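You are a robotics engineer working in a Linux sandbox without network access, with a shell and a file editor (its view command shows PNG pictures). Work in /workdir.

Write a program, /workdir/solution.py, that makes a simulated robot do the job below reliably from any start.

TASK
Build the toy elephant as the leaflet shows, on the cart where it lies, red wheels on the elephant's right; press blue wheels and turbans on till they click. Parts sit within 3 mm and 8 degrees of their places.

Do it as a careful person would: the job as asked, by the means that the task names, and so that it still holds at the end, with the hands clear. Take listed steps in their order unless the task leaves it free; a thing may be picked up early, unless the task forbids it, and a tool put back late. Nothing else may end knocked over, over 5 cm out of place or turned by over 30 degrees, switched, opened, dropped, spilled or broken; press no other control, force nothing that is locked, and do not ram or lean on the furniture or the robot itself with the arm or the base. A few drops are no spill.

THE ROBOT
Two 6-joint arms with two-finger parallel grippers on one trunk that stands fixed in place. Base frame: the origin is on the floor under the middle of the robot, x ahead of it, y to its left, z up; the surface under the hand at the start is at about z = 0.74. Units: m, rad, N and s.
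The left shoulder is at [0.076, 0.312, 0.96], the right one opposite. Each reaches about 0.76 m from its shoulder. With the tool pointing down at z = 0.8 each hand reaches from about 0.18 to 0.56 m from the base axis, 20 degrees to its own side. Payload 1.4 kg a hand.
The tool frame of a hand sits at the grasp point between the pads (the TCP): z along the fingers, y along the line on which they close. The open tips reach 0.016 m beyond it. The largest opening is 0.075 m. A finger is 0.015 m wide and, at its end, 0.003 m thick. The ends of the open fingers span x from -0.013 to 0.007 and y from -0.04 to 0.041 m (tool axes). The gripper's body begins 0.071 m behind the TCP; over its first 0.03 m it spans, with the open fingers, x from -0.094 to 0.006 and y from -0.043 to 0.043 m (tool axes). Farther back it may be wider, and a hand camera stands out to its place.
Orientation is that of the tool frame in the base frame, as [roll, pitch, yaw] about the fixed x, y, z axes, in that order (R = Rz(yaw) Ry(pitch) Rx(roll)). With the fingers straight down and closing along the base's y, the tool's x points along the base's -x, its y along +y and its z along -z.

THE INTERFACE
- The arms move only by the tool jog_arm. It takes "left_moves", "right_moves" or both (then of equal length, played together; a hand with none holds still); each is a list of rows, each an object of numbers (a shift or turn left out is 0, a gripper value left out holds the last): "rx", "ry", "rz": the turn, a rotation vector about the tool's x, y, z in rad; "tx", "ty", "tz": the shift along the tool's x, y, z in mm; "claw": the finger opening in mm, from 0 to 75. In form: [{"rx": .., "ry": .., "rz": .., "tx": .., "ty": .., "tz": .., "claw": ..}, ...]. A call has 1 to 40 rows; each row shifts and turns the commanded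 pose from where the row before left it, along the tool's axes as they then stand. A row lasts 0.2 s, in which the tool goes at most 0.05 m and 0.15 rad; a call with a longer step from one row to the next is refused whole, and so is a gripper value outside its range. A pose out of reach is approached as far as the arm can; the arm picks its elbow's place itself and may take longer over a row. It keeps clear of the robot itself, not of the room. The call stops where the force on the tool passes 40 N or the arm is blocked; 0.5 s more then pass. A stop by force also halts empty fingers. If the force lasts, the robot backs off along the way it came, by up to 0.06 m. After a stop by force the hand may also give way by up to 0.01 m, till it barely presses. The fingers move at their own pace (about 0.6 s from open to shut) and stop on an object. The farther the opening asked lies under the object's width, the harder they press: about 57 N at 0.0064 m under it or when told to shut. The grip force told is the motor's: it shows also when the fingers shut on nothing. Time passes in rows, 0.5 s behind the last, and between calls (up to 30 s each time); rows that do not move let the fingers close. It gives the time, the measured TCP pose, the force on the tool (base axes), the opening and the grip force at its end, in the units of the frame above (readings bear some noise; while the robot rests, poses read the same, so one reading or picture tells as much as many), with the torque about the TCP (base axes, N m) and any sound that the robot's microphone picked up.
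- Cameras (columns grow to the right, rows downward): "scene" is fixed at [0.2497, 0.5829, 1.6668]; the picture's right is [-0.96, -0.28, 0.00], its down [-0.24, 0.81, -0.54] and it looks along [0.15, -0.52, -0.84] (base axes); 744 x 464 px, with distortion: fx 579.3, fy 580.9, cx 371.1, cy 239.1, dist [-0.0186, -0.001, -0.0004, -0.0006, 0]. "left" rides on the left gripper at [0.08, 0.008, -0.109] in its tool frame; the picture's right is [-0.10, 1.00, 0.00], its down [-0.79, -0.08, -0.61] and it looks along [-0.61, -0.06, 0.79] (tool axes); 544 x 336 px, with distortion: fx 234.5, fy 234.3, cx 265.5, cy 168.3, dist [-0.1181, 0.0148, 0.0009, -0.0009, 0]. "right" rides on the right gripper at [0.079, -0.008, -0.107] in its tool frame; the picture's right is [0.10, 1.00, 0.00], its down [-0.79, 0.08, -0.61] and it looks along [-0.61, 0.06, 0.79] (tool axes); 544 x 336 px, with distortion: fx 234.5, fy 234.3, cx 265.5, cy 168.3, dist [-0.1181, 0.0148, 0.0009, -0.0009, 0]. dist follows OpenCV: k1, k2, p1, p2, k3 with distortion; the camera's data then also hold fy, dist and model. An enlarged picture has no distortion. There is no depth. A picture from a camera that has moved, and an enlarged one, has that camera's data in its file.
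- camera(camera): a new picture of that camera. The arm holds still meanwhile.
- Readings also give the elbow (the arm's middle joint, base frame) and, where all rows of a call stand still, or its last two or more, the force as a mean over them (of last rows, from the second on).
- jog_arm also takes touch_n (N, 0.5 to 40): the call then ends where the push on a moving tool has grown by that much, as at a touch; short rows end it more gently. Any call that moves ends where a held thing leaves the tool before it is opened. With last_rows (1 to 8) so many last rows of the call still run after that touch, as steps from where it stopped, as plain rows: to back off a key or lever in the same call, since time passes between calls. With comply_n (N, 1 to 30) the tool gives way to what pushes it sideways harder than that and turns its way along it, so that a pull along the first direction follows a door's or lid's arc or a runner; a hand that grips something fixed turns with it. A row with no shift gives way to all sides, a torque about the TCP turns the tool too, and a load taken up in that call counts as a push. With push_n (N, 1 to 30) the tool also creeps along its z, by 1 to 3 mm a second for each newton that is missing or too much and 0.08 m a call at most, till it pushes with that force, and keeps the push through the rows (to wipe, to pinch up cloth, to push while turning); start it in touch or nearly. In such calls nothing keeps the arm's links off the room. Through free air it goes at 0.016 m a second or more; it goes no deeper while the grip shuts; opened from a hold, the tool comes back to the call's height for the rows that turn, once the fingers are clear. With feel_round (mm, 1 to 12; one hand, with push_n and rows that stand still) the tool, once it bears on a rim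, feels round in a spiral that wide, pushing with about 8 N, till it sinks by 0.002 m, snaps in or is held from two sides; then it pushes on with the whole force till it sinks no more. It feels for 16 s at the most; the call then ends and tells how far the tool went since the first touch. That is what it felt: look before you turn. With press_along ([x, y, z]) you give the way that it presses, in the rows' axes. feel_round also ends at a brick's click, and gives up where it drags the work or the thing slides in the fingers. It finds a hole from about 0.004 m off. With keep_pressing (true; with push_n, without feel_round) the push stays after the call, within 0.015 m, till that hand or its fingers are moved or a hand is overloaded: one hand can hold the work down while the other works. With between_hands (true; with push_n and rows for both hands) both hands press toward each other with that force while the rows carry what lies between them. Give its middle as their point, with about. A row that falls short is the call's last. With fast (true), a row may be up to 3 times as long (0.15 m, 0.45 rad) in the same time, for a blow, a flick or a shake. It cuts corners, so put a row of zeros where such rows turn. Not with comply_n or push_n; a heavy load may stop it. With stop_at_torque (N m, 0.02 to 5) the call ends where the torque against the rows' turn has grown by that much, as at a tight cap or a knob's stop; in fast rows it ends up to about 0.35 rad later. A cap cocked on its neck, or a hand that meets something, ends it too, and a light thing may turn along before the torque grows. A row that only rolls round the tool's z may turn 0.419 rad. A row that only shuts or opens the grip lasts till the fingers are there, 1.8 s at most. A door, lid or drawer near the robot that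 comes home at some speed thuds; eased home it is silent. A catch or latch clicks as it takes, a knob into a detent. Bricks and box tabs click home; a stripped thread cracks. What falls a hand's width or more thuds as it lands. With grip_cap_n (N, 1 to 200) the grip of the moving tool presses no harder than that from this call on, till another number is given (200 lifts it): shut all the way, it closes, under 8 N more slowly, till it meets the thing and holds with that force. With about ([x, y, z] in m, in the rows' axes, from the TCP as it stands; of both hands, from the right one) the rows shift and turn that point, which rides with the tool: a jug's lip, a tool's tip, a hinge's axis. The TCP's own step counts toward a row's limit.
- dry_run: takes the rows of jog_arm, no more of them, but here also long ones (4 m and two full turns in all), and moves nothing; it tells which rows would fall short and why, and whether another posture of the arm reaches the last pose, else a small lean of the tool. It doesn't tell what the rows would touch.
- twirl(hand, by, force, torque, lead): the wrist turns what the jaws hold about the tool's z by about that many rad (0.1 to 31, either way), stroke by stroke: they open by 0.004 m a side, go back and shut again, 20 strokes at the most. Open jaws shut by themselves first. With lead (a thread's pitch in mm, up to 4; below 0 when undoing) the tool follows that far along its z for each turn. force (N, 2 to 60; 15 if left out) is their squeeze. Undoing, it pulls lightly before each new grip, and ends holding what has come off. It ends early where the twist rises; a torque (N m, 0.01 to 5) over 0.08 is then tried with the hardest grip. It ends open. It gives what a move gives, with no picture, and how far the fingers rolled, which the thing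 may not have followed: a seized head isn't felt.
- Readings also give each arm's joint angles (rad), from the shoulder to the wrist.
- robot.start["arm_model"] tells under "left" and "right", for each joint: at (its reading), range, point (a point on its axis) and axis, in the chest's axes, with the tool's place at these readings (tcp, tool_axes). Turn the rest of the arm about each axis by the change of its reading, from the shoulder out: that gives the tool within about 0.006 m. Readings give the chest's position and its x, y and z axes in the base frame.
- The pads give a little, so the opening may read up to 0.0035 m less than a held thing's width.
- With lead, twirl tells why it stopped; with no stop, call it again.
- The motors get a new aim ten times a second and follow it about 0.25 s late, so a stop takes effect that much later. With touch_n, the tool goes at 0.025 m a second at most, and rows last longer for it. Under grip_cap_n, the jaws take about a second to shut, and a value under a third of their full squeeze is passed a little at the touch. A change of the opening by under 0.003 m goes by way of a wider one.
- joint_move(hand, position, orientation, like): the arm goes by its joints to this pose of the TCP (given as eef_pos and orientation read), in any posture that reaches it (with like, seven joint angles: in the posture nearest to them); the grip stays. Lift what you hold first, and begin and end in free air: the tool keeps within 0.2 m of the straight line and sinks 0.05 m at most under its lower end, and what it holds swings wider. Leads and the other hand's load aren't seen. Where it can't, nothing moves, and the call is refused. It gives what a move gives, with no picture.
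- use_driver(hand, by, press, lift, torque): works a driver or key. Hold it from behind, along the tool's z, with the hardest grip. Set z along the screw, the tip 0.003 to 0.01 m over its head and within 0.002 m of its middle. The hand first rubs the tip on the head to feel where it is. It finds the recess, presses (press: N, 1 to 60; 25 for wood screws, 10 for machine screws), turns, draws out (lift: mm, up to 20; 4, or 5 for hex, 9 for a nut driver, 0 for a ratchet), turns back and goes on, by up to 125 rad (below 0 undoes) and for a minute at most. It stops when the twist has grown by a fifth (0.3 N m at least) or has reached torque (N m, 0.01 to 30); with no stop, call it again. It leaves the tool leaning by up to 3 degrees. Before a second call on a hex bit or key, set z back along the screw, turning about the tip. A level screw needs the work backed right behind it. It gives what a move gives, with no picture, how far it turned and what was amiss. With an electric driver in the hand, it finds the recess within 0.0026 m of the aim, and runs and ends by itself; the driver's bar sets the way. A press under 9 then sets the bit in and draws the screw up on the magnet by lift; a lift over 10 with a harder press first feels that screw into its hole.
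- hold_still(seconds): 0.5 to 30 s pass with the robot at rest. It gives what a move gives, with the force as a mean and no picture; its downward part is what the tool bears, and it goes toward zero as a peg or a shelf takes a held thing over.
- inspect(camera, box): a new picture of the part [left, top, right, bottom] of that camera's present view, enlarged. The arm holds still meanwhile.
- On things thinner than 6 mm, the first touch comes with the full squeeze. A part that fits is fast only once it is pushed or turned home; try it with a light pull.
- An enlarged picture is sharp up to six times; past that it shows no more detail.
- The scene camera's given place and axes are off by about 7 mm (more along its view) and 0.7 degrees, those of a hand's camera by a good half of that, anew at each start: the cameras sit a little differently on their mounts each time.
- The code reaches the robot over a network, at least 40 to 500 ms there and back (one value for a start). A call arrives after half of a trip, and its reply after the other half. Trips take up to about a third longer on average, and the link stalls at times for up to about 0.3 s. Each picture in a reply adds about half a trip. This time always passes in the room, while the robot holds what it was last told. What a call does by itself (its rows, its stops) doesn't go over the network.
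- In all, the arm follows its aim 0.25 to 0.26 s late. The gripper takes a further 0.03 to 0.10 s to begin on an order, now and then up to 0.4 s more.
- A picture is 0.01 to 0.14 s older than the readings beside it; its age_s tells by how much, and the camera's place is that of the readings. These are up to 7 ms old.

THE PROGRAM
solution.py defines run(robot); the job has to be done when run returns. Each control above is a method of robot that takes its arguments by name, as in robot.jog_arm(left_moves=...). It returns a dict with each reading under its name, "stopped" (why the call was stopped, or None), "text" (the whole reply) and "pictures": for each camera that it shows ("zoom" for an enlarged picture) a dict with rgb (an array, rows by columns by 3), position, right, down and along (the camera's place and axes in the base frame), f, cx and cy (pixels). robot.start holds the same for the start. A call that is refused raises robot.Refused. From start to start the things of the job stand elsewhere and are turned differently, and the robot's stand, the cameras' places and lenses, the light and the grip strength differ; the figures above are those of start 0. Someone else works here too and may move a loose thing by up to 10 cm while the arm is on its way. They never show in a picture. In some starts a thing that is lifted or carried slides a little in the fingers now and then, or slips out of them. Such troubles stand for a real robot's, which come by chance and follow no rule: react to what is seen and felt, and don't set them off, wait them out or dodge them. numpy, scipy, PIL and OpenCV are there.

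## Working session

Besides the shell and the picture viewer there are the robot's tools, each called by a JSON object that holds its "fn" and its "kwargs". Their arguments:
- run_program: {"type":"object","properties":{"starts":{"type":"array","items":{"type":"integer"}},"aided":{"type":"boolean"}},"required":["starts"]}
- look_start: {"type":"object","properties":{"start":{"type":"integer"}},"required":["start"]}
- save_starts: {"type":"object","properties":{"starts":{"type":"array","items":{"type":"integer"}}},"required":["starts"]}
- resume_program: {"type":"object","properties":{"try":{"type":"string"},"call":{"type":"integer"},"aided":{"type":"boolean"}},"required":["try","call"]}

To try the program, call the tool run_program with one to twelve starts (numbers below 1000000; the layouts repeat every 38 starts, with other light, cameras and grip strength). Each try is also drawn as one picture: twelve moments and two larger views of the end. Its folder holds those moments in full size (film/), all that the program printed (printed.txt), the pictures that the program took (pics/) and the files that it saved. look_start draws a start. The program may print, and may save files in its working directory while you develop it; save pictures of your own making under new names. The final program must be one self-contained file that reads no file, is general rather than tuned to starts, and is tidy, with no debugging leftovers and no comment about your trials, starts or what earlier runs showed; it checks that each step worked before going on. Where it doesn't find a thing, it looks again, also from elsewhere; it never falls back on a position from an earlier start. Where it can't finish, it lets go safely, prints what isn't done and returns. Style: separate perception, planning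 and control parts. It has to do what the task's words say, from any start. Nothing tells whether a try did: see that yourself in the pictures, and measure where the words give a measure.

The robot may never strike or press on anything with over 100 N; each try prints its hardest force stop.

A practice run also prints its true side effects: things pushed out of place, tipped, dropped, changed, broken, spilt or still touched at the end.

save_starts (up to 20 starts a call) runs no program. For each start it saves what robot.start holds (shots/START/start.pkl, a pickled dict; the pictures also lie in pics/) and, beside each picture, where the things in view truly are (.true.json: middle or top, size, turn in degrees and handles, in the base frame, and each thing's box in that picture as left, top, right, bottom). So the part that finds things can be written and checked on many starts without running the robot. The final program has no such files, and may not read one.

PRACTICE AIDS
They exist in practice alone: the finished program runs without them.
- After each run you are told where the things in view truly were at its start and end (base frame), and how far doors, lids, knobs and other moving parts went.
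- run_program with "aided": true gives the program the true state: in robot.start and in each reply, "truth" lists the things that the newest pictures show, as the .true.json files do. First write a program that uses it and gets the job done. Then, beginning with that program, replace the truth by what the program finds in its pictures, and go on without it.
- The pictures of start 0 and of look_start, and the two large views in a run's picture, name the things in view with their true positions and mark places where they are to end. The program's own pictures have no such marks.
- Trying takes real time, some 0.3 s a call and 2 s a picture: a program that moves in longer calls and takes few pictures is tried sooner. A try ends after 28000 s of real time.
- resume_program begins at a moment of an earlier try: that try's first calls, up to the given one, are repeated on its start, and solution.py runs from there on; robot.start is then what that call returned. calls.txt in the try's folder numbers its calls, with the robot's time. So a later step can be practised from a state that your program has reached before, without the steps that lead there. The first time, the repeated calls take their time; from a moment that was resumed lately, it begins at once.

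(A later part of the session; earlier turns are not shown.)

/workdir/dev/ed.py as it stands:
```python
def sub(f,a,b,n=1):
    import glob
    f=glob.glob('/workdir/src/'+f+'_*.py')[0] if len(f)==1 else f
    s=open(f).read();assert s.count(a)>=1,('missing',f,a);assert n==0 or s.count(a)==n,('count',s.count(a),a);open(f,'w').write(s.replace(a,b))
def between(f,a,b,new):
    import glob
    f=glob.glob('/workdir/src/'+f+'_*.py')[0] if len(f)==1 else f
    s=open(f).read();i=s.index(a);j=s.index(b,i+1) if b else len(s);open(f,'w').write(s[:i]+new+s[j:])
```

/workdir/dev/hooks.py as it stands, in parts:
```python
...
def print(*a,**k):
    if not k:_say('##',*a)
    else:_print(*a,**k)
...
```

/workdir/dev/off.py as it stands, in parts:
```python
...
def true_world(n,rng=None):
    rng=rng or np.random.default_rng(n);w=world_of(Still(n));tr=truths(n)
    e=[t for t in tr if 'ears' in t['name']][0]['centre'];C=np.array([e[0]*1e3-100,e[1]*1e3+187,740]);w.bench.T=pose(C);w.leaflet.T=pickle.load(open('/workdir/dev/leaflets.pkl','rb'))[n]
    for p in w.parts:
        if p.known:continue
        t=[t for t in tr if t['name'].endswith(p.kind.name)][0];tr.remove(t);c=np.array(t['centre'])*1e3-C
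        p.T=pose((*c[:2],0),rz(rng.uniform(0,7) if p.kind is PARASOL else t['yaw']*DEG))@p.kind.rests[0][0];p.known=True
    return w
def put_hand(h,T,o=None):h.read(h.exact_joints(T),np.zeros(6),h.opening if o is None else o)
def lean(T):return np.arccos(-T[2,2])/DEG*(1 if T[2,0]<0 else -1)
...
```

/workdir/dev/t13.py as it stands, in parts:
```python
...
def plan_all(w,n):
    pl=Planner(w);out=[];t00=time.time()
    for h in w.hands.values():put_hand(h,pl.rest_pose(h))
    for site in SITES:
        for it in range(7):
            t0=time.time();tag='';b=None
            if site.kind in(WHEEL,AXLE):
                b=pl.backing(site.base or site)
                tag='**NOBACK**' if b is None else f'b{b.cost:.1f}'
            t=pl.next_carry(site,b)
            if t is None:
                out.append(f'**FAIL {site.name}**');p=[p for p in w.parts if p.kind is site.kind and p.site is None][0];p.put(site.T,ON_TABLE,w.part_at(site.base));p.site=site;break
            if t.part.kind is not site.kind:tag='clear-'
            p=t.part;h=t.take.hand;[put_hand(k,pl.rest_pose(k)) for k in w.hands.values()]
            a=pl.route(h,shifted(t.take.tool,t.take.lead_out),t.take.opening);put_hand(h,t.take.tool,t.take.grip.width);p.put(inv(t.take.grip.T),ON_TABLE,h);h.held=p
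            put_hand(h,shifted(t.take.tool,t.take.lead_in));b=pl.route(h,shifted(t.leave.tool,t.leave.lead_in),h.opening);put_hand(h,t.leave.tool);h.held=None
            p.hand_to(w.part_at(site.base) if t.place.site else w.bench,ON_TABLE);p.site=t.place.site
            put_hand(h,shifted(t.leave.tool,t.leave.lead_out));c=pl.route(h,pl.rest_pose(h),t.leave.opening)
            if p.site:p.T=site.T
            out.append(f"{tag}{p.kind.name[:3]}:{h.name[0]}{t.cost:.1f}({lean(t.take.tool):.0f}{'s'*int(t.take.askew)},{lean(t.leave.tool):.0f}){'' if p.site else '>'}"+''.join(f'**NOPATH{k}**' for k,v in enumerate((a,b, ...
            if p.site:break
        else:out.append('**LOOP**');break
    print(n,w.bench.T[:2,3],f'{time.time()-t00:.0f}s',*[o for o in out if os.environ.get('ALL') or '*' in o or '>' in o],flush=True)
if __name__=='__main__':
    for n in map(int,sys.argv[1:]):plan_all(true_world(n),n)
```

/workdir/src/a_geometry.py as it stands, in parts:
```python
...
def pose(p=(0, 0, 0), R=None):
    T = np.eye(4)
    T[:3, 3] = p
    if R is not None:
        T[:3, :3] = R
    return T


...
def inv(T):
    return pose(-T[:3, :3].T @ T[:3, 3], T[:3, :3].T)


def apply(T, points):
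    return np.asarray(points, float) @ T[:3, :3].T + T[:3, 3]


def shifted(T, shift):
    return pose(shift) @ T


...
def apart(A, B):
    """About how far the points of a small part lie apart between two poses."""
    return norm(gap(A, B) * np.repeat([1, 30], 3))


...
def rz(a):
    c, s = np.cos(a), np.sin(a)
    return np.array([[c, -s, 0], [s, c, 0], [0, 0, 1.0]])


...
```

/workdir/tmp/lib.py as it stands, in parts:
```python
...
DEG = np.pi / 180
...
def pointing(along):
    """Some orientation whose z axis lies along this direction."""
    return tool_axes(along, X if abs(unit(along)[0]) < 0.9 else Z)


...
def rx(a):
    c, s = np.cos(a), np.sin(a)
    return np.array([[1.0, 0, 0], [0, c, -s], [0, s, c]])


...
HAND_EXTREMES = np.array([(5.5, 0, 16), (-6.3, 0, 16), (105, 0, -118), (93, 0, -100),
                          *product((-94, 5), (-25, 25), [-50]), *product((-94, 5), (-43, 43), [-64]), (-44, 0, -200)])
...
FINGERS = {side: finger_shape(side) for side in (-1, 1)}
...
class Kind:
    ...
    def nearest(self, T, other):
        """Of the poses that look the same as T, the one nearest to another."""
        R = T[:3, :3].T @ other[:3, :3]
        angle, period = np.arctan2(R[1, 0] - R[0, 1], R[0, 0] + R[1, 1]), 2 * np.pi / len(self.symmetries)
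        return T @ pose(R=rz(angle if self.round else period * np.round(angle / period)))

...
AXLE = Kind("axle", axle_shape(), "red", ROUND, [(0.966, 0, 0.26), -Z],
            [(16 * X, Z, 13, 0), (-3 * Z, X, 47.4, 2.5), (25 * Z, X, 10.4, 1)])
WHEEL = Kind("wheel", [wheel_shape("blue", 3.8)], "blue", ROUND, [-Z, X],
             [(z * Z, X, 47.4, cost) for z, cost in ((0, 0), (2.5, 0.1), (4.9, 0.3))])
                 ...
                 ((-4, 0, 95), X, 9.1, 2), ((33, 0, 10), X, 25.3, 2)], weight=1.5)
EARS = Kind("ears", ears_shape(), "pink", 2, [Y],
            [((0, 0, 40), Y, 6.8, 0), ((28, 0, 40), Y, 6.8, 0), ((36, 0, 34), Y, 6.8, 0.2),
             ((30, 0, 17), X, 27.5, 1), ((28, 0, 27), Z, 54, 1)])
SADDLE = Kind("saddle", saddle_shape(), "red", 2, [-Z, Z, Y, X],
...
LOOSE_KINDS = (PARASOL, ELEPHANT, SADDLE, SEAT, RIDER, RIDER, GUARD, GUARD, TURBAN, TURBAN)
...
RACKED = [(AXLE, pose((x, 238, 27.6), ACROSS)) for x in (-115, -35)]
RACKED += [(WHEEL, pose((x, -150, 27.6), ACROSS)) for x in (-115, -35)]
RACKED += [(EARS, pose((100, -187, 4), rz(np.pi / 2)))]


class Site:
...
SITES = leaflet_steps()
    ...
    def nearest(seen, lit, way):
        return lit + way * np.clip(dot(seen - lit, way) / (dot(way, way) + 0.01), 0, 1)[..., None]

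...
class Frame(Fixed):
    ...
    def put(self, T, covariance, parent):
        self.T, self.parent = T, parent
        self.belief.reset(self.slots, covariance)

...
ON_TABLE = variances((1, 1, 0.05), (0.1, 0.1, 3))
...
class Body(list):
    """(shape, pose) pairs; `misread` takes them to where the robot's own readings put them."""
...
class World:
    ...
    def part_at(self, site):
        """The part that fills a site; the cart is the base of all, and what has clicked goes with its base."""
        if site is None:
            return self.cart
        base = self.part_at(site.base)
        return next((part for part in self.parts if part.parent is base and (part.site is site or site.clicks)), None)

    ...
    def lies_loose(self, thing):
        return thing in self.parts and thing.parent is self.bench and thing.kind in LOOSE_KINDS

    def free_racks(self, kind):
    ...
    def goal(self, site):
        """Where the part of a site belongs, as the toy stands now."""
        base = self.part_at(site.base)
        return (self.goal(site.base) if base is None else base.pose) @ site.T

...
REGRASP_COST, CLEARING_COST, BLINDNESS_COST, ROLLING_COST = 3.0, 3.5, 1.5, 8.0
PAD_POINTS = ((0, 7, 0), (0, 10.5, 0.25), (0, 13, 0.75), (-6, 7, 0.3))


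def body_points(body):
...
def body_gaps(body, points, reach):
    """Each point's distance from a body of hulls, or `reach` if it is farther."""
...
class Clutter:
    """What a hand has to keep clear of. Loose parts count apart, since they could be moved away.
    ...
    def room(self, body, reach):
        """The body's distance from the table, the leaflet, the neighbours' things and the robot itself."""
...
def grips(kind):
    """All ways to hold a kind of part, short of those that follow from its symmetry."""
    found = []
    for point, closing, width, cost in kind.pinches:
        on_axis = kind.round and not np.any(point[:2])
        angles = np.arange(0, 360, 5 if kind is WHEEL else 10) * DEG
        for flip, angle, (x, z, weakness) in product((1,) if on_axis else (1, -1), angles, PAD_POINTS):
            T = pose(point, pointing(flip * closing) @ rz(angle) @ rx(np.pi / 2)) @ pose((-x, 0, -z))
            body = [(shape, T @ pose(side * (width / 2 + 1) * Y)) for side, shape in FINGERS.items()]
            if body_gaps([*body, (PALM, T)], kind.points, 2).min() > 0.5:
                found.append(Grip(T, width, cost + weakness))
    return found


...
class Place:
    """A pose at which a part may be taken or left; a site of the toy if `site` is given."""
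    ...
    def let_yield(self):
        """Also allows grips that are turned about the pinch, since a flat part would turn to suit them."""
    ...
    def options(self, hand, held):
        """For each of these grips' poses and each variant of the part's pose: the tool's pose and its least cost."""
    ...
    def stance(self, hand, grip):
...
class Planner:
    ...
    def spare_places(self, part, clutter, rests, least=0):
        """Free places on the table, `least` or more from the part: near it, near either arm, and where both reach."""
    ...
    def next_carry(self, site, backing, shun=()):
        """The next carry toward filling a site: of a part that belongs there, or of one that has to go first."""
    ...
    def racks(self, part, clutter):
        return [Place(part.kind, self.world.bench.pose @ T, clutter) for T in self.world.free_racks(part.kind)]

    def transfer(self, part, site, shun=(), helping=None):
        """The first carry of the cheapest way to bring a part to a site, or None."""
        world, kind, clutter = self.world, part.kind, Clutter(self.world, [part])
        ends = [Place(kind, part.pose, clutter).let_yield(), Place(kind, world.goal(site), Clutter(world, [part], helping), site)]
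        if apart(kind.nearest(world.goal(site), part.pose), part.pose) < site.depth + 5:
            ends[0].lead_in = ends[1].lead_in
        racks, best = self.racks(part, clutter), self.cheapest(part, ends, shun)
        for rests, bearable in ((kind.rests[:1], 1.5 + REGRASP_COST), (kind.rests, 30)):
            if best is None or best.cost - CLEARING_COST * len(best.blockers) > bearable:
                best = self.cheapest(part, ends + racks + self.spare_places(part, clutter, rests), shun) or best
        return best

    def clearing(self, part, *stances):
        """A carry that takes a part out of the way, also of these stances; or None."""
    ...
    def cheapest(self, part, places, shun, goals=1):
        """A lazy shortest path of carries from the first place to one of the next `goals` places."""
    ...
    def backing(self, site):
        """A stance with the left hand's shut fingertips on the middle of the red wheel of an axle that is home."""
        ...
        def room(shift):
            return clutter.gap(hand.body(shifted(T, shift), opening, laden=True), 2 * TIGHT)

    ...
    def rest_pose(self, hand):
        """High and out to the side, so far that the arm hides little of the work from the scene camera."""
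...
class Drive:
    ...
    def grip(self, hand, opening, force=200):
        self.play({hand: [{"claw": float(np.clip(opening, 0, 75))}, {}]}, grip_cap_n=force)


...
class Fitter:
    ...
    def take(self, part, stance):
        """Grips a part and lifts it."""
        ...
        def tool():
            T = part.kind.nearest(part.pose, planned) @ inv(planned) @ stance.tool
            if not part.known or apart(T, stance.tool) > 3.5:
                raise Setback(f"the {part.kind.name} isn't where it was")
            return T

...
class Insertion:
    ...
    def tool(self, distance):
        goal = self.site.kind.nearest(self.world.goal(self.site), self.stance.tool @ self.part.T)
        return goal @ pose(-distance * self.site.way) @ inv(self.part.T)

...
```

```bash
cd /workdir; cp -r src tmp/src_030; cat > tmp/e.py <<'E'
from ed import *
sub('c','''             ((30, 0, 17), X, 27.5, 1), ((28, 0, 27), Z, 54, 1)])''',
'''             *(pinch for y in (-2, 2) for pinch in (((29.4, y, 17), X, 29, 1.5), ((28, y, 27), Z, 54, 1)))])''')
sub('g','''(0, 13, 0.75), (-6, 7, 0.3))
''','''(0, 13, 0.75), (-6, 7, 0.3))
PAD_CORNERS = ((3.5, 13, 0.9), (-5, 13, 0.9))
''')
sub('g','''        for flip, angle, (x, z, weakness) in product((1,) if on_axis else (1, -1), angles, PAD_POINTS):''',
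'''        pads = PAD_POINTS + (PAD_CORNERS if kind is EARS and closing is not Y else ())
        for flip, angle, (x, z, weakness) in product((1,) if on_axis else (1, -1), angles, pads):''')
sub('f','''        return thing in self.parts and thing.parent is self.bench and thing.kind in LOOSE_KINDS
''','''        """Is this a spare part that doesn't sit in a rack?"""
        return thing in self.parts and thing.parent is self.bench and all(
            apart(kind.nearest(T, thing.T), thing.T) > 12 for kind, T in RACKED if kind is thing.kind)
''')
E
PYTHONPATH=dev python tmp/e.py; grep -n "def apart" -A4 src/a_geometry.py; head -20 dev/off.py
cat > dev/t61.py <<'E'
from t13 import *
def dropped(seed,only=None):
    rng=np.random.default_rng(seed);n=int(rng.integers(20));w=true_world(n);B=w.bench.pose;pl=Planner(w)
    k=int(rng.choice(only or range(len(SITES))));site=SITES[k]
    for s in SITES[:k]:
        p=[p for p in w.parts if p.kind is s.kind and p.site is None][0];p.put(s.T,ON_TABLE,w.part_at(s.base));p.site=s
    for h in w.hands.values():put_hand(h,pl.rest_pose(h))
    p=[p for p in w.parts if p.kind is site.kind and p.site is None][0];a=p.centre;b=w.goal(site)[:3,3];p.known=False
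    cl=Clutter(w);tree=cKDTree(cl.points[cl.points[:,2]<B[2,3]+35,:2])
    while True:
        c=a+rng.uniform(0,1.1)*(b-a)+rng.normal(0,40,3);ri=int(rng.integers(len(p.kind.rests)))
        p.T=pose((*apply(inv(B),c)[:2],0),rz(rng.uniform(0,7)))@p.kind.rests[ri][0];pts=apply(p.pose,p.points)
        if tree.query(pts[:,:2])[0].min()>2 and pts[:,0].min()>195 and cl.room(Body([(p.kind.hulls,shifted(p.pose,5*Z))]),3)>2:break
    p.known=True
    return w,pl,p,[s for s in SITES[k:] if s.kind is site.kind],ri
def play(seed,only):
    w,pl,p,sites,ri=dropped(seed,only);out=[];t0=time.time();at=p.centre
    for site in sites:
      for it in range(7):
        b=pl.backing(site.base or site) if site.kind in(WHEEL,AXLE) else None
        t=pl.next_carry(site,b)
        if t is None:out.append('**FAIL**');break
        q=t.part;q.put(inv(w.bench.pose)@t.leave.tool@inv(t.take.grip.T),ON_TABLE,w.bench)
        out.append(f"{q.kind.name[:3]}:{t.take.hand.name[0]}{t.cost:.1f}w{t.take.grip.width:.0f}({lean(t.take.tool):.0f}{'s'*int(t.take.askew)},{lean(t.leave.tool):.0f})")
        if t.place.site:q.put(site.T,ON_TABLE,w.part_at(site.base));q.site=site;break
      else:out.append('**LOOP**')
      if '*' in out[-1]:break
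    print(seed,p.kind.name,ri,w.bench.T[:2,3].round(),(at-w.bench.T[:3,3]).round()[:2],f'{time.time()-t0:.0f}s',*out,flush=True)
if __name__=='__main__':
    only=[int(x) for x in sys.argv[3].split(',')] if len(sys.argv)>3 else None
    for s in range(int(sys.argv[1]),int(sys.argv[2])):play(s,only)
E
python dev/build.py; cd dev; (timeout 500 python t61.py 0 20 5 > ../tmp/a.txt 2>&1 &) ; timeout 500 python t61.py 20 40 5 > ../tmp/b.txt 2>&1; sleep 10; cat ../tmp/a.txt ../tmp/b.txt
```

```text
85:def apart(A, B):
86-    """About how far the points of a small part lie apart between two poses."""
87-    return norm(gap(A, B) * np.repeat([1, 30], 3))
88-
89-
import os;os.environ['OPENBLAS_NUM_THREADS']='1'
import sys,json,pickle,time,glob;sys.path[:0]=['/workdir/dev']
from load import *
import build
open('/workdir/tmp/lib.py','w').write(build.source())
exec(compile(build.source(),'/workdir/tmp/lib.py','exec'),globals())
from mont import mont
np.set_printoptions(precision=2,suppress=True,linewidth=200)
KINDS={k.name:k for k in (CART,AXLE,WHEEL,ELEPHANT,EARS,SADDLE,SEAT,RIDER,GUARD,TURBAN,PARASOL)}
def save(f,im):cv2.imwrite(f,im[...,::-1])
def truths(n):
    T={}
    for f in glob.glob(f'/workdir/shots/{n}/pics/*.true.json'):
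        for t in json.load(open(f))['things']:
            if 'centre' in t:T[t['name'],tuple(t['centre'])]=t
    return list(T.values())
def overlay(pic,views,sc=1):
    im=cv2.resize(np.clip(pic.rgb,0,255).astype(np.uint8),None,fx=sc,fy=sc,interpolation=cv2.INTER_CUBIC)
    for f,o,J in views:
        if o.picture is not pic:continue
0 ears 0 [533.  80.] [101. -90.] 8s ear:r18.8w54(40s,40) ear:r6.9w54(-0,-90)
1 ears 0 [383.  80.] [  50. -100.] 4s **FAIL**
2 ears 0 [383. 130.] [-140.    1.] 3s **FAIL**
3 ears 0 [383. 130.] [-25. -87.] 3s **FAIL**
4 ears 0 [533.  80.] [  30. -107.] 4s ear:r15.3w29(40,40) ear:r6.9w54(-0,-90)
5 ears 0 [483.  80.] [  35. -122.] 3s ear:r17.1w54(30,30) ear:l9.2w54(-20,-90)
6 ears 0 [383. 130.] [  42. -110.] 5s **FAIL**
7 ears 0 [433. -20.] [  47. -143.] 2s **FAIL**
8 ears 0 [533.  80.] [  47. -139.] 4s ear:r14.8w54(40,40) ear:r6.9w54(-0,-90)
9 ears 0 [383. 130.] [  66. -103.] 5s **FAIL**
10 ears 0 [433. 180.] [ 180. -194.] 5s **FAIL**
11 ears 0 [433.  80.] [  67. -105.] 2s **FAIL**
12 ears 0 [433.  30.] [-76. -77.] 1s **FAIL**
13 ears 0 [533.  80.] [ 95. -97.] 7s ear:r18.0w29(50,50) ear:r6.9w54(-0,-90)
14 ears 0 [433.  80.] [ -23. -230.] 2s **FAIL**
15 ears 0 [433. -20.] [  41. -118.] 2s **FAIL**
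16 ears 0 [383. 180.] [-136.   58.] 2s **FAIL**
17 ears 0 [533.  80.] [  65. -118.] 4s ear:r14.4w54(30,30) ear:r6.9w54(0,-90)
18 ears 0 [533.  80.] [  54. -108.] 7s ear:r14.4w54(30,30) ear:r6.9w54(-0,-90)
19 ears 0 [433.  80.] [ 142. -105.] 3s **FAIL**
20 ears 0 [533.  80.] [  0. -90.] 8s ear:r15.3w29(40,40) ear:r6.9w54(-0,-90)
21 ears 0 [433.  80.] [ 29. -92.] 1s **FAIL**
22 ears 0 [433. 180.] [ 93. -92.] 5s **FAIL**
23 ears 0 [433.  80.] [  33. -114.] 3s **FAIL**
24 ears 0 [483. -20.] [-81. -91.] 6s ear:r16.0w54(0,0) ear:r8.5w54(-20,-90)
25 ears 0 [383. 180.] [  72. -103.] 3s **FAIL**
26 ears 0 [533.  80.] [107. -76.] 7s ear:r15.4w54(40,40) ear:r7.1w54(-0,-90)
27 ears 0 [433.  80.] [  32. -124.] 3s **FAIL**
28 ears 0 [483.  80.] [ 69. -84.] 3s ear:l18.7w54(30,30) ear:l9.2w54(-20,-90)
29 ears 0 [433. -20.] [   7. -226.] 2s **FAIL**
30 ears 0 [433.  80.] [ 184. -244.] 2s **FAIL**
31 ears 0 [383. 180.] [  48. -105.] 2s **FAIL**
32 ears 0 [533.  80.] [ 40. -87.] 3s ear:l10.9w54(-30s,-90)
33 ears 0 [533.  80.] [  36. -207.] 7s ear:r15.0w54(40,40) ear:r7.2w54(-0,-90)
34 ears 0 [483. 130.] [  47. -162.] 1s ear:r11.7w54(-10s,-90)
35 ears 0 [433.  80.] [ 57. -94.] 1s **FAIL**
36 ears 0 [483. -20.] [-70. -89.] 5s ear:r15.3w29(0,0) ear:r8.5w54(-20,-90)
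37 ears 0 [433.  80.] [ 81. -93.] 2s **FAIL**
38 ears 0 [533. 130.] [  55. -100.] 3s gua:l0.4w18(20,20) ear:r7.2w54(40,-90)
39 ears 0 [433.  80.] [  18. -111.] 2s **FAIL**
```

```bash
cd /workdir/dev; cat > t62.py <<'E'
from t61 import *
w,pl,p,sites,ri=dropped(int(sys.argv[1]),[5]);cl=Clutter(w,[p]);h=w.hands['right']
rack=pl.racks(p,cl)[0];sp=pl.spare_places(p,cl,EARS.rests[:1])
for g in grips(EARS):
    if 20<g.width<40:
        a=rack.options(h,g.T[None])[1].min();b=min(s.options(h,g.T[None])[1].min() for s in sp)
        if np.isfinite(a) and np.isfinite(b):
            s=min(sp,key=lambda s:s.options(h,g.T[None])[1].min())
            print(g.T[:3,2],g.T[:3,0],apply(g.T,np.array([5.5,0,16.])),apply(g.T,np.array([-6.3,0,16.])),round(a,1),round(b,1),round(rack.stance(h,g).cost,1),round(s.stance(h,g).cost,1))
E
python t62.py 11
```

```text
(no output)
```

```bash
cd /workdir/dev; cat > t62.py <<'E'
from t61 import *
w,pl,p,sites,ri=dropped(int(sys.argv[1]),[5]);cl=Clutter(w,[p]);h=w.hands['right']
print(EARS.rests[0][0],sorted({(round(np.degrees(np.arctan2(g.T[2,2],g.T[1,2])))) for g in grips(EARS) if 20<g.width<40}))
for z in (12,14,17,20):
  for y in (-2,):
    ok=[]
    for flip,angle,(x,zz,wk) in product((1,-1),np.arange(0,360,10)*DEG,PAD_CORNERS):
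        T = pose((29.4,y,z), pointing(flip * X) @ rz(angle) @ rx(np.pi / 2)) @ pose((-x, 0, -zz))
        if T[1,2]<0.2 or T[2,2]>0:continue
        low=apply(T,HAND_EXTREMES)[:,1].max()
        gs=[body_gaps([(shape, T @ pose(side * (29 / 2 + 1) * Y))], EARS.points, 2).min() for side, shape in FINGERS.items()]
        if T[0,1]<0:gs=gs[::-1]
        if low<2.6:ok.append((round(np.degrees(np.arctan2(-T[2,2],T[1,2]))),int(np.sign(T[2,0])),x,round(3.4-low,1),*np.round(gs,1).tolist()))
    print(z,[tuple(map(float,o)) for o in sorted(ok) if o[0]>=30])
E
python t62.py 11
```

```text
[[  1.     0.     0.    -0.  ]
 [  0.     0.     1.   -27.05]
 [ -0.    -1.    -0.     3.4 ]
 [  0.     0.     0.     1.  ]] [-170, -160, -150, -140, -130, -120, -60, -50, -40, -30, -20, -10, 0, 10, 20, 30, 40, 50, 60, 70, 80, 90, 100, 110, 120, 130, 140, 150, 160, 170, 180]
12 [(30.0, -1.0, -5.0, 2.2, 0.4, 1.0), (30.0, 1.0, 3.5, 1.8, 1.0, 2.0), (40.0, 1.0, 3.5, 1.8, 1.0, 2.0), (50.0, 1.0, 3.5, 1.9, 1.0, 2.0)]
14 [(30.0, -1.0, -5.0, 2.2, -0.2, 0.6), (30.0, 1.0, 3.5, 1.8, 1.0, 2.0), (40.0, 1.0, 3.5, 1.8, 1.0, 2.0), (50.0, 1.0, 3.5, 1.9, 1.0, 1.8)]
17 [(30.0, -1.0, -5.0, 2.2, -0.4, 0.1), (30.0, 1.0, 3.5, 1.8, 1.0, 1.7), (40.0, 1.0, 3.5, 1.8, 1.0, 1.7), (50.0, 1.0, 3.5, 1.9, 1.0, 1.2)]
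20 [(30.0, -1.0, -5.0, 2.2, -0.4, 0.0), (30.0, 1.0, 3.5, 1.8, 1.0, 1.1), (40.0, 1.0, 3.5, 1.8, 1.0, 1.2), (50.0, 1.0, 3.5, 1.9, 0.1, 1.0)]
```

```bash
cd /workdir; cat > tmp/e.py <<'E'
from ed import *
sub('c','''"pink", 2, [Y],''','''"pink", 2, [Y, -Z],''')
E
PYTHONPATH=dev python tmp/e.py; cd dev; (timeout 500 python t61.py 0 20 5 > ../tmp/a.txt 2>&1 &) ; timeout 500 python t61.py 20 40 5 > ../tmp/b.txt 2>&1; sleep 15; cat ../tmp/a.txt ../tmp/b.txt
```

```text
0 ears 1 [533.  80.] [  81. -127.] 4s ear:r1.4w7(50,50)
1 ears 1 [383.  80.] [  63. -103.] 5s ear:r1.2w7(20,20)
2 ears 1 [383. 130.] [ -8. -82.] 2s ear:l0.0w7(0,0)
3 ears 1 [383. 130.] [ 135. -216.] 2s ear:r0.7w7(20,20)
4 ears 1 [533.  80.] [ 96. -94.] 1s ear:r1.4w7(50,50)
5 ears 1 [483.  80.] [ 92. -89.] 4s ear:r4.1w7(41s,40)
6 ears 1 [383. 130.] [-80.  74.] 5s ear:l0.0w7(0,0)
7 ears 1 [433. -20.] [ 137. -174.] 1s ear:r0.6w7(20,20)
8 ears 1 [533.  80.] [-31. -78.] 6s ear:l4.1w7(30s,30)
9 ears 1 [383. 130.] [ 64. -98.] 4s ear:l0.5w7(20,20)
10 ears 1 [433. 180.] [  51. -159.] 2s ear:l0.3w7(0,0)
11 ears 0 [433.  80.] [  67. -105.] 4s **FAIL**
12 ears 1 [433.  30.] [14. 22.] 20s **FAIL**
13 ears 1 [533.  80.] [-3. -8.] 18s **FAIL**
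14 ears 1 [433.  80.] [ -23. -230.] 1s ear:r0.6w7(20,20)
15 ears 1 [433. -20.] [  27. -133.] 1s ear:r0.5w7(20,20)
16 ears 0 [383. 180.] [ 28. -98.] 3s **FAIL**
17 ears 1 [533.  80.] [  16. -176.] 2s ear:r1.4w7(50,50)
18 ears 1 [533.  80.] [  76. -136.] 2s ear:r3.6w7(60,60)
19 ears 1 [433.  80.] [  46. -219.] 1s ear:r0.6w7(20,20)
20 ears 1 [533.  80.] [ 163. -261.] 4s ear:r8.8w7(53s,50)
21 ears 0 [433.  80.] [ 29. -98.] 3s **FAIL**
22 ears 1 [433. 180.] [ 78. -95.] 2s ear:l0.5w7(20,20)
23 ears 1 [433.  80.] [108. -96.] 5s ear:r2.5w7(30,30)
24 ears 1 [483. -20.] [ -32. -101.] 1s ear:r0.5w7(20,20)
25 ears 0 [383. 180.] [-85. 106.] 4s **FAIL**
26 ears 0 [533.  80.] [107. -76.] 7s ear:r15.4w54(40,40) ear:r7.1w54(-0,-90)
27 ears 1 [433.  80.] [   5. -122.] 2s ear:r1.2w7(20,20)
28 ears 0 [483.  80.] [  64. -101.] 2s ear:r16.6w54(20,20) ear:l8.6w54(-20,-90)
29 ears 1 [433. -20.] [-152.   18.] 3s ear:r1.1w7(10,10)
30 ears 1 [433.  80.] [  51. -108.] 0s ear:r0.7w7(20,20)
31 ears 0 [383. 180.] [ 48. -97.] 4s **FAIL**
32 ears 1 [533.  80.] [  88. -105.] 2s ear:r1.4w7(50,50)
33 ears 1 [533.  80.] [-13. -99.] 3s ear:l1.4w7(20,20)
34 ears 1 [483. 130.] [-13.  -7.] 17s **FAIL**
35 ears 0 [433.  80.] [  43. -106.] 4s **FAIL**
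36 ears 1 [483. -20.] [ -17. -104.] 1s ear:r0.5w7(20,20)
37 ears 0 [433.  80.] [  37. -119.] 3s **FAIL**
38 ears 1 [533. 130.] [  67. -204.] 2s ear:r5.6w7(61s,60)
39 ears 1 [433.  80.] [  18. -111.] 2s ear:r1.5w7(20,20)
```

```bash
cd /workdir/dev; sed -i 's/ri=int(rng.integers(len(p.kind.rests)))/ri=int(rng.integers(len(p.kind.rests)))*(p.kind is not EARS)/; s/if tree.query(pts\[:,:2\])\[0\].min()>2 and/if tree.query(pts[:,:2])[0].min()>2 and (np.abs(apply(inv(B),c)[:2])>(70,35)).any() and/' t61.py; cat > t62.py <<'E'
from t61 import *
w,pl,p,sites,ri=dropped(int(sys.argv[1]),[5]);cl=Clutter(w,[p]);h=w.hands['right']
fl=pl.spare_places(p,cl,EARS.rests[:1]);st=pl.spare_places(p,cl,EARS.rests[1:]);print(len(fl),len(st))
for g in grips(EARS):
    if 20<g.width<40 and g.T[2,2]<-0.3 and abs(g.T[1,2])>0.3:
        a=[s.options(h,g.T[None])[1].min() for s in fl];b=[s.options(h,g.T[None])[1].min() for s in st]
        if np.isfinite(min(a)):
            print(g.T[:3,2],g.T[:3,0],apply(g.T,np.array([5.5,0,16.])),apply(g.T,np.array([-6.3,0,16.])),round(min(a),1),round(min(b),1),round(min(s.stance(h,g).cost for s in fl),1),round(min(s.stance(h,g).cost for s in st),1))
E
python t62.py 11
```

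```text
38 18
[ 0.    0.64 -0.77] [0.   0.77 0.64] [29.4   1.46 15.99] [29.4  -7.58  8.4 ] 0.6 0.4 1.6 inf
[ 0.    0.77 -0.64] [0.   0.64 0.77] [29.4   1.58 16.6 ] [29.4  -6.    7.56] 0.4 inf 1.5 inf
[ 0.    0.87 -0.5 ] [0.   0.5  0.87] [29.4   1.6  17.23] [29.4  -4.3   7.01] 0.2 inf 1.3 inf
[ 0.    0.94 -0.34] [0.   0.34 0.94] [29.4   1.5  17.85] [29.4  -2.53  6.76] 0.1 inf 1.1 inf
[-0.   -0.64 -0.77] [ 0.   -0.77  0.64] [29.4  -1.46 15.99] [29.4   7.58  8.4 ] 0.6 0.4 1.6 inf
[-0.   -0.77 -0.64] [ 0.   -0.64  0.77] [29.4  -1.58 16.6 ] [29.4   6.    7.56] 0.4 inf 1.5 inf
[-0.   -0.87 -0.5 ] [ 0.   -0.5   0.87] [29.4  -1.6  17.23] [29.4   4.3   7.01] 0.2 inf 1.3 inf
[-0.   -0.94 -0.34] [ 0.   -0.34  0.94] [29.4  -1.5  17.85] [29.4   2.53  6.76] 0.1 inf 1.1 inf
```

```bash
cd /workdir; cat > tmp/e.py <<'E'
from ed import *
sub('c','''((29.4, y, 17), X, 29, 1.5)''','''((29.4, y, 19), X, 29, 1)''')
E
PYTHONPATH=dev python tmp/e.py; cd dev; python t62.py 11 | head -3; (timeout 500 python t61.py 0 15 5 > ../tmp/a.txt 2>&1 &) ; timeout 500 python t61.py 15 30 5 > ../tmp/b.txt 2>&1; sleep 15; cat ../tmp/a.txt ../tmp/b.txt
```

```text
38 18
[ 0.    0.64 -0.77] [0.   0.77 0.64] [29.4   1.46 17.99] [29.4  -7.58 10.4 ] 0.6 0.4 inf inf
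[ 0.    0.77 -0.64] [0.   0.64 0.77] [29.4   1.58 18.6 ] [29.4  -6.    9.56] 0.4 inf 1.5 inf
0 ears 0 [533.  80.] [ 38. -90.] 9s ear:r15.1w29(50,50) ear:r6.9w54(-0,-90)
1 ears 0 [383.  80.] [  50. -100.] 7s **FAIL**
2 ears 0 [383. 130.] [  22. -177.] 6s **FAIL**
3 ears 0 [383. 130.] [  23. -171.] 5s **FAIL**
4 ears 0 [533.  80.] [ 96. -94.] 7s gua:r1.6w18(50,50) ear:r14.8w54(40,40) ear:r6.9w54(-0,-90)
5 ears 0 [483.  80.] [ 92. -89.] 6s ear:r20.4w29(40,40) par:r0.0w8(-1,-1) ear:l9.1w54(-20,-90)
6 ears 0 [383. 130.] [  -9. -231.] 8s **FAIL**
7 ears 0 [433. -20.] [  33. -174.] 5s **FAIL**
8 ears 0 [533.  80.] [  19. -163.] 2s ear:r10.5w54(0s,-90)
9 ears 0 [383. 130.] [ 64. -98.] 10s **FAIL**
10 ears 0 [433. 180.] [ 80. -99.] 8s **FAIL**
11 ears 0 [433.  80.] [  67. -105.] 4s **FAIL**
12 ears 0 [433.  30.] [  32. -201.] 4s **FAIL**
13 ears 0 [533.  80.] [ 70. -98.] 7s ear:r14.7w54(30,30) ear:r6.9w54(-0,-90)
14 ears 0 [433.  80.] [ -23. -230.] 4s **FAIL**
15 ears 0 [433. -20.] [  27. -133.] 6s **FAIL**
16 ears 0 [383. 180.] [ 28. -98.] 4s **FAIL**
17 ears 0 [533.  80.] [  50. -104.] 5s ear:r15.0w29(40,40) ear:r6.9w54(-0,-90)
18 ears 0 [533.  80.] [  45. -118.] 9s ear:r14.8w54(40,40) ear:r6.9w54(-0,-90)
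19 ears 0 [433.  80.] [ 130. -122.] 5s **FAIL**
20 ears 0 [533.  80.] [ 83. -85.] 8s ear:r15.8w54(40,40) ear:r6.9w54(-0,-90)
21 ears 0 [433.  80.] [ 29. -98.] 4s **FAIL**
22 ears 0 [433. 180.] [ 78. -95.] 9s **FAIL**
23 ears 0 [433.  80.] [  32. -189.] 6s **FAIL**
24 ears 0 [483. -20.] [-147.  -15.] 9s ear:r17.8w29(40,40) ear:r8.5w54(-20,-90)
25 ears 0 [383. 180.] [-85. 106.] 5s **FAIL**
26 ears 0 [533.  80.] [107. -76.] 7s ear:r15.4w54(40,40) ear:r7.1w54(-0,-90)
27 ears 0 [433.  80.] [ -10. -207.] 5s **FAIL**
28 ears 0 [483.  80.] [  64. -101.] 3s ear:r16.6w54(20,20) ear:l8.6w54(-20,-90)
29 ears 0 [433. -20.] [-152.   18.] 4s **FAIL**
```

```bash
cd /workdir; cat > tmp/e.py <<'E'
from ed import *
sub('c','''((29.4, y, 19), X, 29, 1)''','''((29.4, y, 15), X, 29, 1)''')
sub('c','''"pink", 2, [Y, -Z],''','''"pink", 2, [Y],''')
sub('c','''RACKED += [(EARS, pose((100, -187, 4), rz(np.pi / 2)))]
''','''RACKED += [(EARS, pose((100, -187, 4), rz(np.pi / 2)))]
EARS_ON_DECK = [pose((x, y, 53.1), rz(yaw * DEG)) for x, y, yaw in ((97, 21, 0), (97, -21, 0), (94, 0, 45), (88, 0, 90), (94, 0, 135))]
''')
sub('g','''        racks, best = self.racks(part, clutter), self.cheapest(part, ends, shun)
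''','''        racks, best = self.racks(part, clutter), self.cheapest(part, ends, shun)
        if kind is EARS:
            racks += [Place(kind, world.cart.pose @ T, clutter) for T in EARS_ON_DECK]
''')
E
PYTHONPATH=dev python tmp/e.py; cd dev; sed -i 's/{lean(t.leave.tool):.0f})")/{lean(t.leave.tool):.0f})"+(str(q.T[:2,3].round()) if 50<q.T[2,3]<56 and q.kind is EARS else ""))/' t61.py; (timeout 500 python t61.py 0 15 5 > ../tmp/a.txt 2>&1 &) ; timeout 500 python t61.py 15 30 5 > ../tmp/b.txt 2>&1; sleep 15; cat ../tmp/a.txt ../tmp/b.txt
```

```text
0 ears 0 [533.  80.] [101. -90.] 10s ear:r18.8w54(40s,40) ear:r6.9w54(-0,-90)
1 ears 0 [383.  80.] [  50. -100.] 15s ear:l13.0w29(40s,-50)[97. 21.] ear:l1.9w7(20,20)
2 ears 0 [383. 130.] [-140.    1.] 10s **FAIL**
3 ears 0 [383. 130.] [-25. -87.] 6s ear:l8.7w29(-20,70)[97. 21.] ear:l0.4w7(10,10)
4 ears 0 [533.  80.] [  30. -107.] 5s ear:r14.4w29(30,30) ear:r6.9w54(-0,-90)
5 ears 0 [483.  80.] [  35. -122.] 6s ear:r17.6w54(30,30) ear:l8.6w54(-20,-90)
6 ears 0 [383. 130.] [  42. -110.] 10s ear:l9.4w29(-20,70)[97. 21.] ear:l0.4w7(10,10)
7 ears 0 [433. -20.] [  47. -143.] 10s ear:r13.6w29(40,-50)[ 97. -21.] ear:r4.0w7(30s,30)
8 ears 0 [533.  80.] [  47. -139.] 5s ear:r14.5w29(30,30) ear:r6.9w54(-0,-90)
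9 ears 0 [383. 130.] [  66. -103.] 16s ear:l13.7w54(-0,-0) ear:l7.3w29(50,-40)[97. 21.] ear:l0.4w7(10,10)
10 ears 0 [433. 180.] [ 180. -194.] 7s ear:l13.1w29(40,-50)[97. 21.] ear:l2.0w7(20,20)
11 ears 0 [433.  80.] [  67. -105.] 12s ear:r17.2w54(10,10) ear:l10.3w29(40,-50)[97. 21.] ear:l3.3w7(20,20)
12 ears 0 [433.  30.] [-76. -77.] 16s ear:l21.6w29(10s,10) ear:l13.3w29(40,-50)[97. 21.] ear:l3.9w7(30s,30)
13 ears 0 [533.  80.] [ 95. -97.] 7s ear:r17.7w29(50,50) ear:r6.9w54(-0,-90)
14 ears 0 [433.  80.] [ -23. -230.] 12s ear:r17.1w54(-0,-0) ear:l10.3w29(40,-50)[97. 21.] ear:l3.3w7(20,20)
15 ears 0 [433. -20.] [  41. -118.] 22s ear:r20.2w54(-10,-10) ear:r13.6w29(40,-50)[ 97. -21.] ear:r4.0w7(30s,30)
16 ears 0 [383. 180.] [-136.   58.] 6s ear:l13.9w54(-0,-0) ear:l7.3w29(40,-50)[97. 21.] ear:l0.3w7(10,10)
17 ears 0 [533.  80.] [  65. -118.] 5s ear:r14.4w54(30,30) ear:r6.9w54(0,-90)
18 ears 0 [533.  80.] [  54. -108.] 8s ear:r14.4w54(30,30) ear:r6.9w54(-0,-90)
19 ears 0 [433.  80.] [ 142. -105.] 14s ear:l19.0w54(50,50) ear:l10.3w29(40,-50)[97. 21.] ear:l3.3w7(20,20)
20 ears 0 [533.  80.] [  0. -90.] 8s ear:r14.4w29(30,30) ear:r6.9w54(-0,-90)
21 ears 0 [433.  80.] [ 29. -92.] 12s ear:l17.8w54(20,20) ear:l10.3w29(50,-40)[97. 21.] ear:l3.3w7(20,20)
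22 ears 0 [433. 180.] [ 93. -92.] 14s ear:l16.4w54(30,30) ear:l9.0w29(40,-50)[97. 21.] ear:l2.0w7(20,20)
23 ears 0 [433.  80.] [  33. -114.] 11s ear:l13.1w29(50,-40)[97. 21.] ear:l3.3w7(20,20)
24 ears 0 [483. -20.] [-81. -91.] 9s ear:r15.6w29(10,10) ear:r8.5w54(-20,-90)
25 ears 0 [383. 180.] [  72. -103.] 7s ear:l14.1w54(-0,-0) ear:l7.3w29(40,-50)[97. 21.] ear:l0.3w7(10,10)
26 ears 0 [533.  80.] [107. -76.] 7s ear:r15.4w54(40,40) ear:r7.1w54(-0,-90)
27 ears 0 [433.  80.] [  32. -124.] 9s ear:l12.4w29(50,-40)[97. 21.] ear:l3.3w7(20,20)
28 ears 0 [483.  80.] [ 69. -84.] 6s ear:l18.7w54(30,30) ear:l9.2w54(-20,-90)
29 ears 0 [433. -20.] [   7. -226.] 9s ear:r14.2w29(40,-50)[ 97. -21.] ear:r4.0w7(30s,30)
```

```bash
cd /workdir/dev; (timeout 560 python t61.py 100 170 0,1,2,3,4,6,7 > ../tmp/a.txt 2>&1 &) ; timeout 560 python t61.py 200 270 4,8,9,10,11,12,13,14 > ../tmp/b.txt 2>&1; sleep 5; wc -l ../tmp/a.txt ../tmp/b.txt; cat ../tmp/a.txt ../tmp/b.txt | awk '{m=0; for(i=1;i<=NF;i++) if(match($i,/:[lr][0-9.]+w/)){v=substr($i,RSTART+2,RLENGTH-3)+0; if(v>m)m=v}; if(m>9||/\*/)print}'
```

```text
  35 ../tmp/a.txt
  70 ../tmp/b.txt
 105 total
101 seat 1 [433.  80.] [126. 127.] 4s sea:l11.3w34(40s,-50) sea:l2.8w34(-20,70)
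102 axle 1 [383. 130.] [ 67. 218.] 6s sea:l0.5w34(0,0) **FAIL**
103 wheel 0 [433.  80.] [-174.  -35.] 43s rid:l0.0w18(0,0) whe:r2.2w47(30,30) whe:r15.4w47(0,0) whe:r11.3w47(-35,56) gua:r0.2w18(20,20) whe:r2.0w47(35,35)
104 saddle 1 [533.  80.] [-8. 97.] 20s sad:l13.9w54(20,20) sad:r9.2w54(50,-40) sad:r4.2w54(-20,70)
111 axle 1 [383.  80.] [-36. 113.] 9s axl:r14.5w10(30,30) axl:r10.0w10(-40,50) axl:l0.4w13(-0,0)
112 axle 1 [433.  80.] [-188.  220.] 7s sad:l0.3w39(10,10) axl:l0.4w13(0,0) **FAIL**
114 saddle 1 [433.  80.] [-130.   97.] 10s sad:l9.9w54(-30,60) sad:r4.2w54(-20,70)
116 axle 1 [533. 130.] [  2. 104.] 4s ele:l3.5w9(40,40) axl:l11.8w10(-40,63) axl:l0.9w13(-0,30)
120 saddle 1 [433.  80.] [ 58. 131.] 11s **FAIL**
124 saddle 2 [533.  80.] [108. 141.] 8s sad:l14.0w54(40s,40) sad:r4.2w54(-20,70)
125 saddle 1 [383.  80.] [138.  47.] 18s sad:l11.9w39(-40,50) gua:r0.0w18(0,0) sad:r2.8w39(-40,50)
127 axle 1 [383. 180.] [-147.   63.] 8s axl:l0.4w13(0,0) ele:l0.0w28(0,0) **FAIL**
132 axle 1 [533.  80.] [-183.   16.] 7s sea:l0.4w34(10,10) axl:l0.4w13(5,5) sad:l1.4w54(30,30) axl:r11.2w10(-40,71) axl:l0.9w13(-0,30)
208 guard 1 [533.  80.] [-168.  -24.] 4s gua:r23.5w18(-10,-10) gua:l3.5w18(50,-40)
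209 rider 1 [533.  80.] [-134.  -84.] 8s tur:r1.2w21(0,0) rid:r10.0w18(50,-40) rid:l2.5w18(30,30)
211 turban 2 [433.  80.] [-136. -114.] 1s tur:r2.7w21(40,40) **FAIL**
214 elephant 2 [433.  80.] [157. 302.] 3s ele:l9.7w25(30,30) ele:r4.0w9(0,90)
215 guard 1 [533.  80.] [-118. -192.] 4s gua:r24.2w18(0,0) gua:r3.4w18(-30,60)
221 turban 1 [483. -20.] [  89. -111.] 14s tur:r2.7w21(40,40) tur:r24.3w21(20,20) tur:l2.2w21(40,-50)
223 guard 1 [433.  80.] [-117. -213.] 4s gua:r23.3w18(-0,-0) gua:l3.5w18(50,-40)
227 turban 2 [383. 130.] [ 145. -131.] 1s tur:l1.9w21(20,20) **FAIL**
229 guard 0 [383. 180.] [-111.   16.] 6s **FAIL**
235 turban 1 [483.  80.] [ 148. -240.] 8s tur:l2.1w21(30,30) tur:r23.9w21(40,40) tur:r2.1w21(-30,60)
236 guard 1 [383. 180.] [ 57. -70.] 13s gua:l2.5w18(40,40) gua:l26.7w18(-18,-10) gua:l3.9w18(50,-40)
237 turban 2 [433. 180.] [ -23. -110.] 1s tur:l1.5w21(10,10) **FAIL**
240 parasol 0 [533.  80.] [ 267. -281.] 2s par:r10.5w8(72,29) par:r2.9w56(-39,90)
243 turban 2 [433. -20.] [ 31. -75.] 1s tur:r3.3w21(50,50) **FAIL**
245 turban 2 [433.  80.] [  -6. -109.] 2s tur:r3.4w21(50,50) **FAIL**
251 turban 2 [483. 130.] [ 48. -83.] 0s **FAIL**
252 turban 2 [383. 130.] [-88. -86.] 0s **FAIL**
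253 rider 1 [433.  80.] [ 78. -91.] 13s rid:r30.4w18(-18,-10) rid:l8.2w18(50,-40) rid:l1.5w18(10,10)
254 turban 2 [433.  30.] [  3. -91.] 1s tur:r2.2w21(30,30) **FAIL**
261 rider 1 [383.  80.] [150. -45.] 22s rid:l29.0w18(-15,-0) rid:l7.2w18(50,-40) rid:l1.1w18(0,0)
264 turban 2 [433.  80.] [  65. -150.] 1s tur:r2.7w21(40,40) **FAIL**
265 rider 1 [533.  80.] [-178. -240.] 13s rid:r29.1w18(0,0) rid:l9.1w18(50,-40) rid:l2.5w18(30,30)
266 rider 1 [483. -20.] [-92. -95.] 15s rid:r2.5w18(30,30) par:r0.0w8(-1,-1) rid:r9.8w18(50,-40) rid:r2.2w18(-20,-20)
269 rider 1 [433. -20.] [   2. -192.] 10s rid:r27.5w18(-0,-0) rid:r7.6w18(50,-40) rid:r1.6w18(-10,-10)
```

```bash
cd /workdir/dev; tail -2 ../tmp/a.txt; cat > t62.py <<'E'
from t61 import *
only=[int(x) for x in sys.argv[2].split(',')]
for s in map(int,sys.argv[1].split(',')):
    w,pl,p,sites,ri=dropped(s,only);cl=Clutter(w,[p]);print(s,p.kind.name,p.centre)
    here=Place(p.kind,p.pose,cl).let_yield()
    for h in w.hands.values():
        r=sorted((round(here.stance(h,g).cost,1),g.width,round(lean(here.stance(h,g).tool)),len(here.stance(h,g).blockers)) for g in grips(p.kind) if here.stance(h,g).hand)
        print(h.name,len(r),[tuple(map(float,x)) for x in r[:8]])
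    t=pl.transfer(p,sites[0]);print(t and (t.cost,[b.kind.name for b in t.blockers]))
    t=pl.clearing(p);print(t and (t.cost,[b.kind.name for b in t.blockers]))
E
(python t62.py 251 4,8,9,10,11,12,13,14 > ../tmp/b.txt 2>&1 &); python t62.py 102,112,127,120 0,1,2,3,4,6,7; cat ../tmp/b.txt
```

```text
135 wheel 0 [383.  80.] [  -4. -204.] 7s whe:r6.6w47(-35,55) whe:r1.6w47(35,35)
136 axle 1 [433.  80.] [-171.   96.] 6s axl:l0.4w13(0,0) sea:l0.4w34(0,0) **FAIL**
102 axle [450.48 347.75 784.5 ]
left 40 [(0.0, 10.4, -10.0, 0.0), (0.0, 10.4, -10.0, 0.0), (0.0, 10.4, -10.0, 0.0), (0.0, 10.4, -10.0, 0.0), (0.0, 10.4, 0.0, 0.0), (0.0, 10.4, 0.0, 0.0), (0.0, 10.4, 0.0, 0.0), (0.0, 10.4, 0.0, 0.0)]
right 0 []
None
(np.float64(1.0), [])
112 axle [244.6  300.33 784.5 ]
left 40 [(0.0, 10.4, -10.0, 0.0), (0.0, 10.4, -10.0, 0.0), (0.0, 10.4, -10.0, 0.0), (0.0, 10.4, -10.0, 0.0), (0.0, 10.4, 0.0, 0.0), (0.0, 10.4, 0.0, 0.0), (0.0, 10.4, 0.0, 0.0), (0.0, 10.4, 0.0, 0.0)]
right 8 [(0.6, 10.4, 40.0, 0.0), (0.6, 10.4, 50.0, 0.0), (0.6, 10.4, 50.0, 0.0), (0.7, 10.4, 40.0, 0.0), (0.7, 10.4, 40.0, 0.0), (0.8, 10.4, 40.0, 0.0), (1.0, 10.4, 50.0, 0.0), (4.1, 10.4, 50.0, 1.0)]
(np.float64(12.965158211757002), ['saddle'])
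(np.float64(1.0), [])
127 axle [236.44 243.25 784.5 ]
left 40 [(0.0, 10.4, -10.0, 0.0), (0.0, 10.4, -10.0, 0.0), (0.0, 10.4, -10.0, 0.0), (0.0, 10.4, -10.0, 0.0), (0.0, 10.4, 0.0, 0.0), (0.0, 10.4, 0.0, 0.0), (0.0, 10.4, 0.0, 0.0), (0.0, 10.4, 0.0, 0.0)]
right 13 [(0.2, 10.4, 30.0, 0.0), (0.3, 10.4, 30.0, 0.0), (0.3, 10.4, 30.0, 0.0), (0.3, 10.4, 30.0, 0.0), (0.5, 10.4, 40.0, 0.0), (0.5, 10.4, 40.0, 0.0), (0.5, 10.4, 40.0, 0.0), (1.5, 10.4, 40.0, 0.0)]
(np.float64(6.948259004911192), [])
(np.float64(1.0), [])
120 saddle [490.84 210.69 759.6 ]
left 182 [(0.0, 39.0, 0.0, 0.0), (0.0, 39.0, 0.0, 0.0), (0.0, 39.0, 0.0, 0.0), (0.0, 39.0, 0.0, 0.0), (0.0, 39.0, 0.0, 0.0), (0.0, 39.0, 0.0, 0.0), (0.0, 39.0, 0.0, 0.0), (0.0, 39.0, 0.0, 0.0)]
right 0 []
None
(np.float64(0.8377777777777542), [])
251 turban [530.89  47.09 748.  ]
left 21 [(0.5, 20.8, 20.0, 0.0), (0.6, 20.8, 30.0, 0.0), (0.7, 20.8, -20.0, 0.0), (0.9, 20.8, -10.0, 0.0), (0.9, 20.8, 20.0, 0.0), (0.9, 20.8, 40.0, 0.0), (1.1, 20.8, 30.0, 0.0), (1.2, 20.8, -20.0, 0.0)]
right 9 [(0.8, 20.8, 30.0, 0.0), (0.9, 20.8, 40.0, 0.0), (1.2, 20.8, 50.0, 0.0), (1.3, 20.8, 30.0, 0.0), (1.5, 20.8, 40.0, 0.0), (1.6, 20.8, 30.0, 0.0), (1.7, 20.8, 40.0, 0.0), (1.9, 20.8, 50.0, 0.0)]
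None
(np.float64(1.5102214595901886), [])
```

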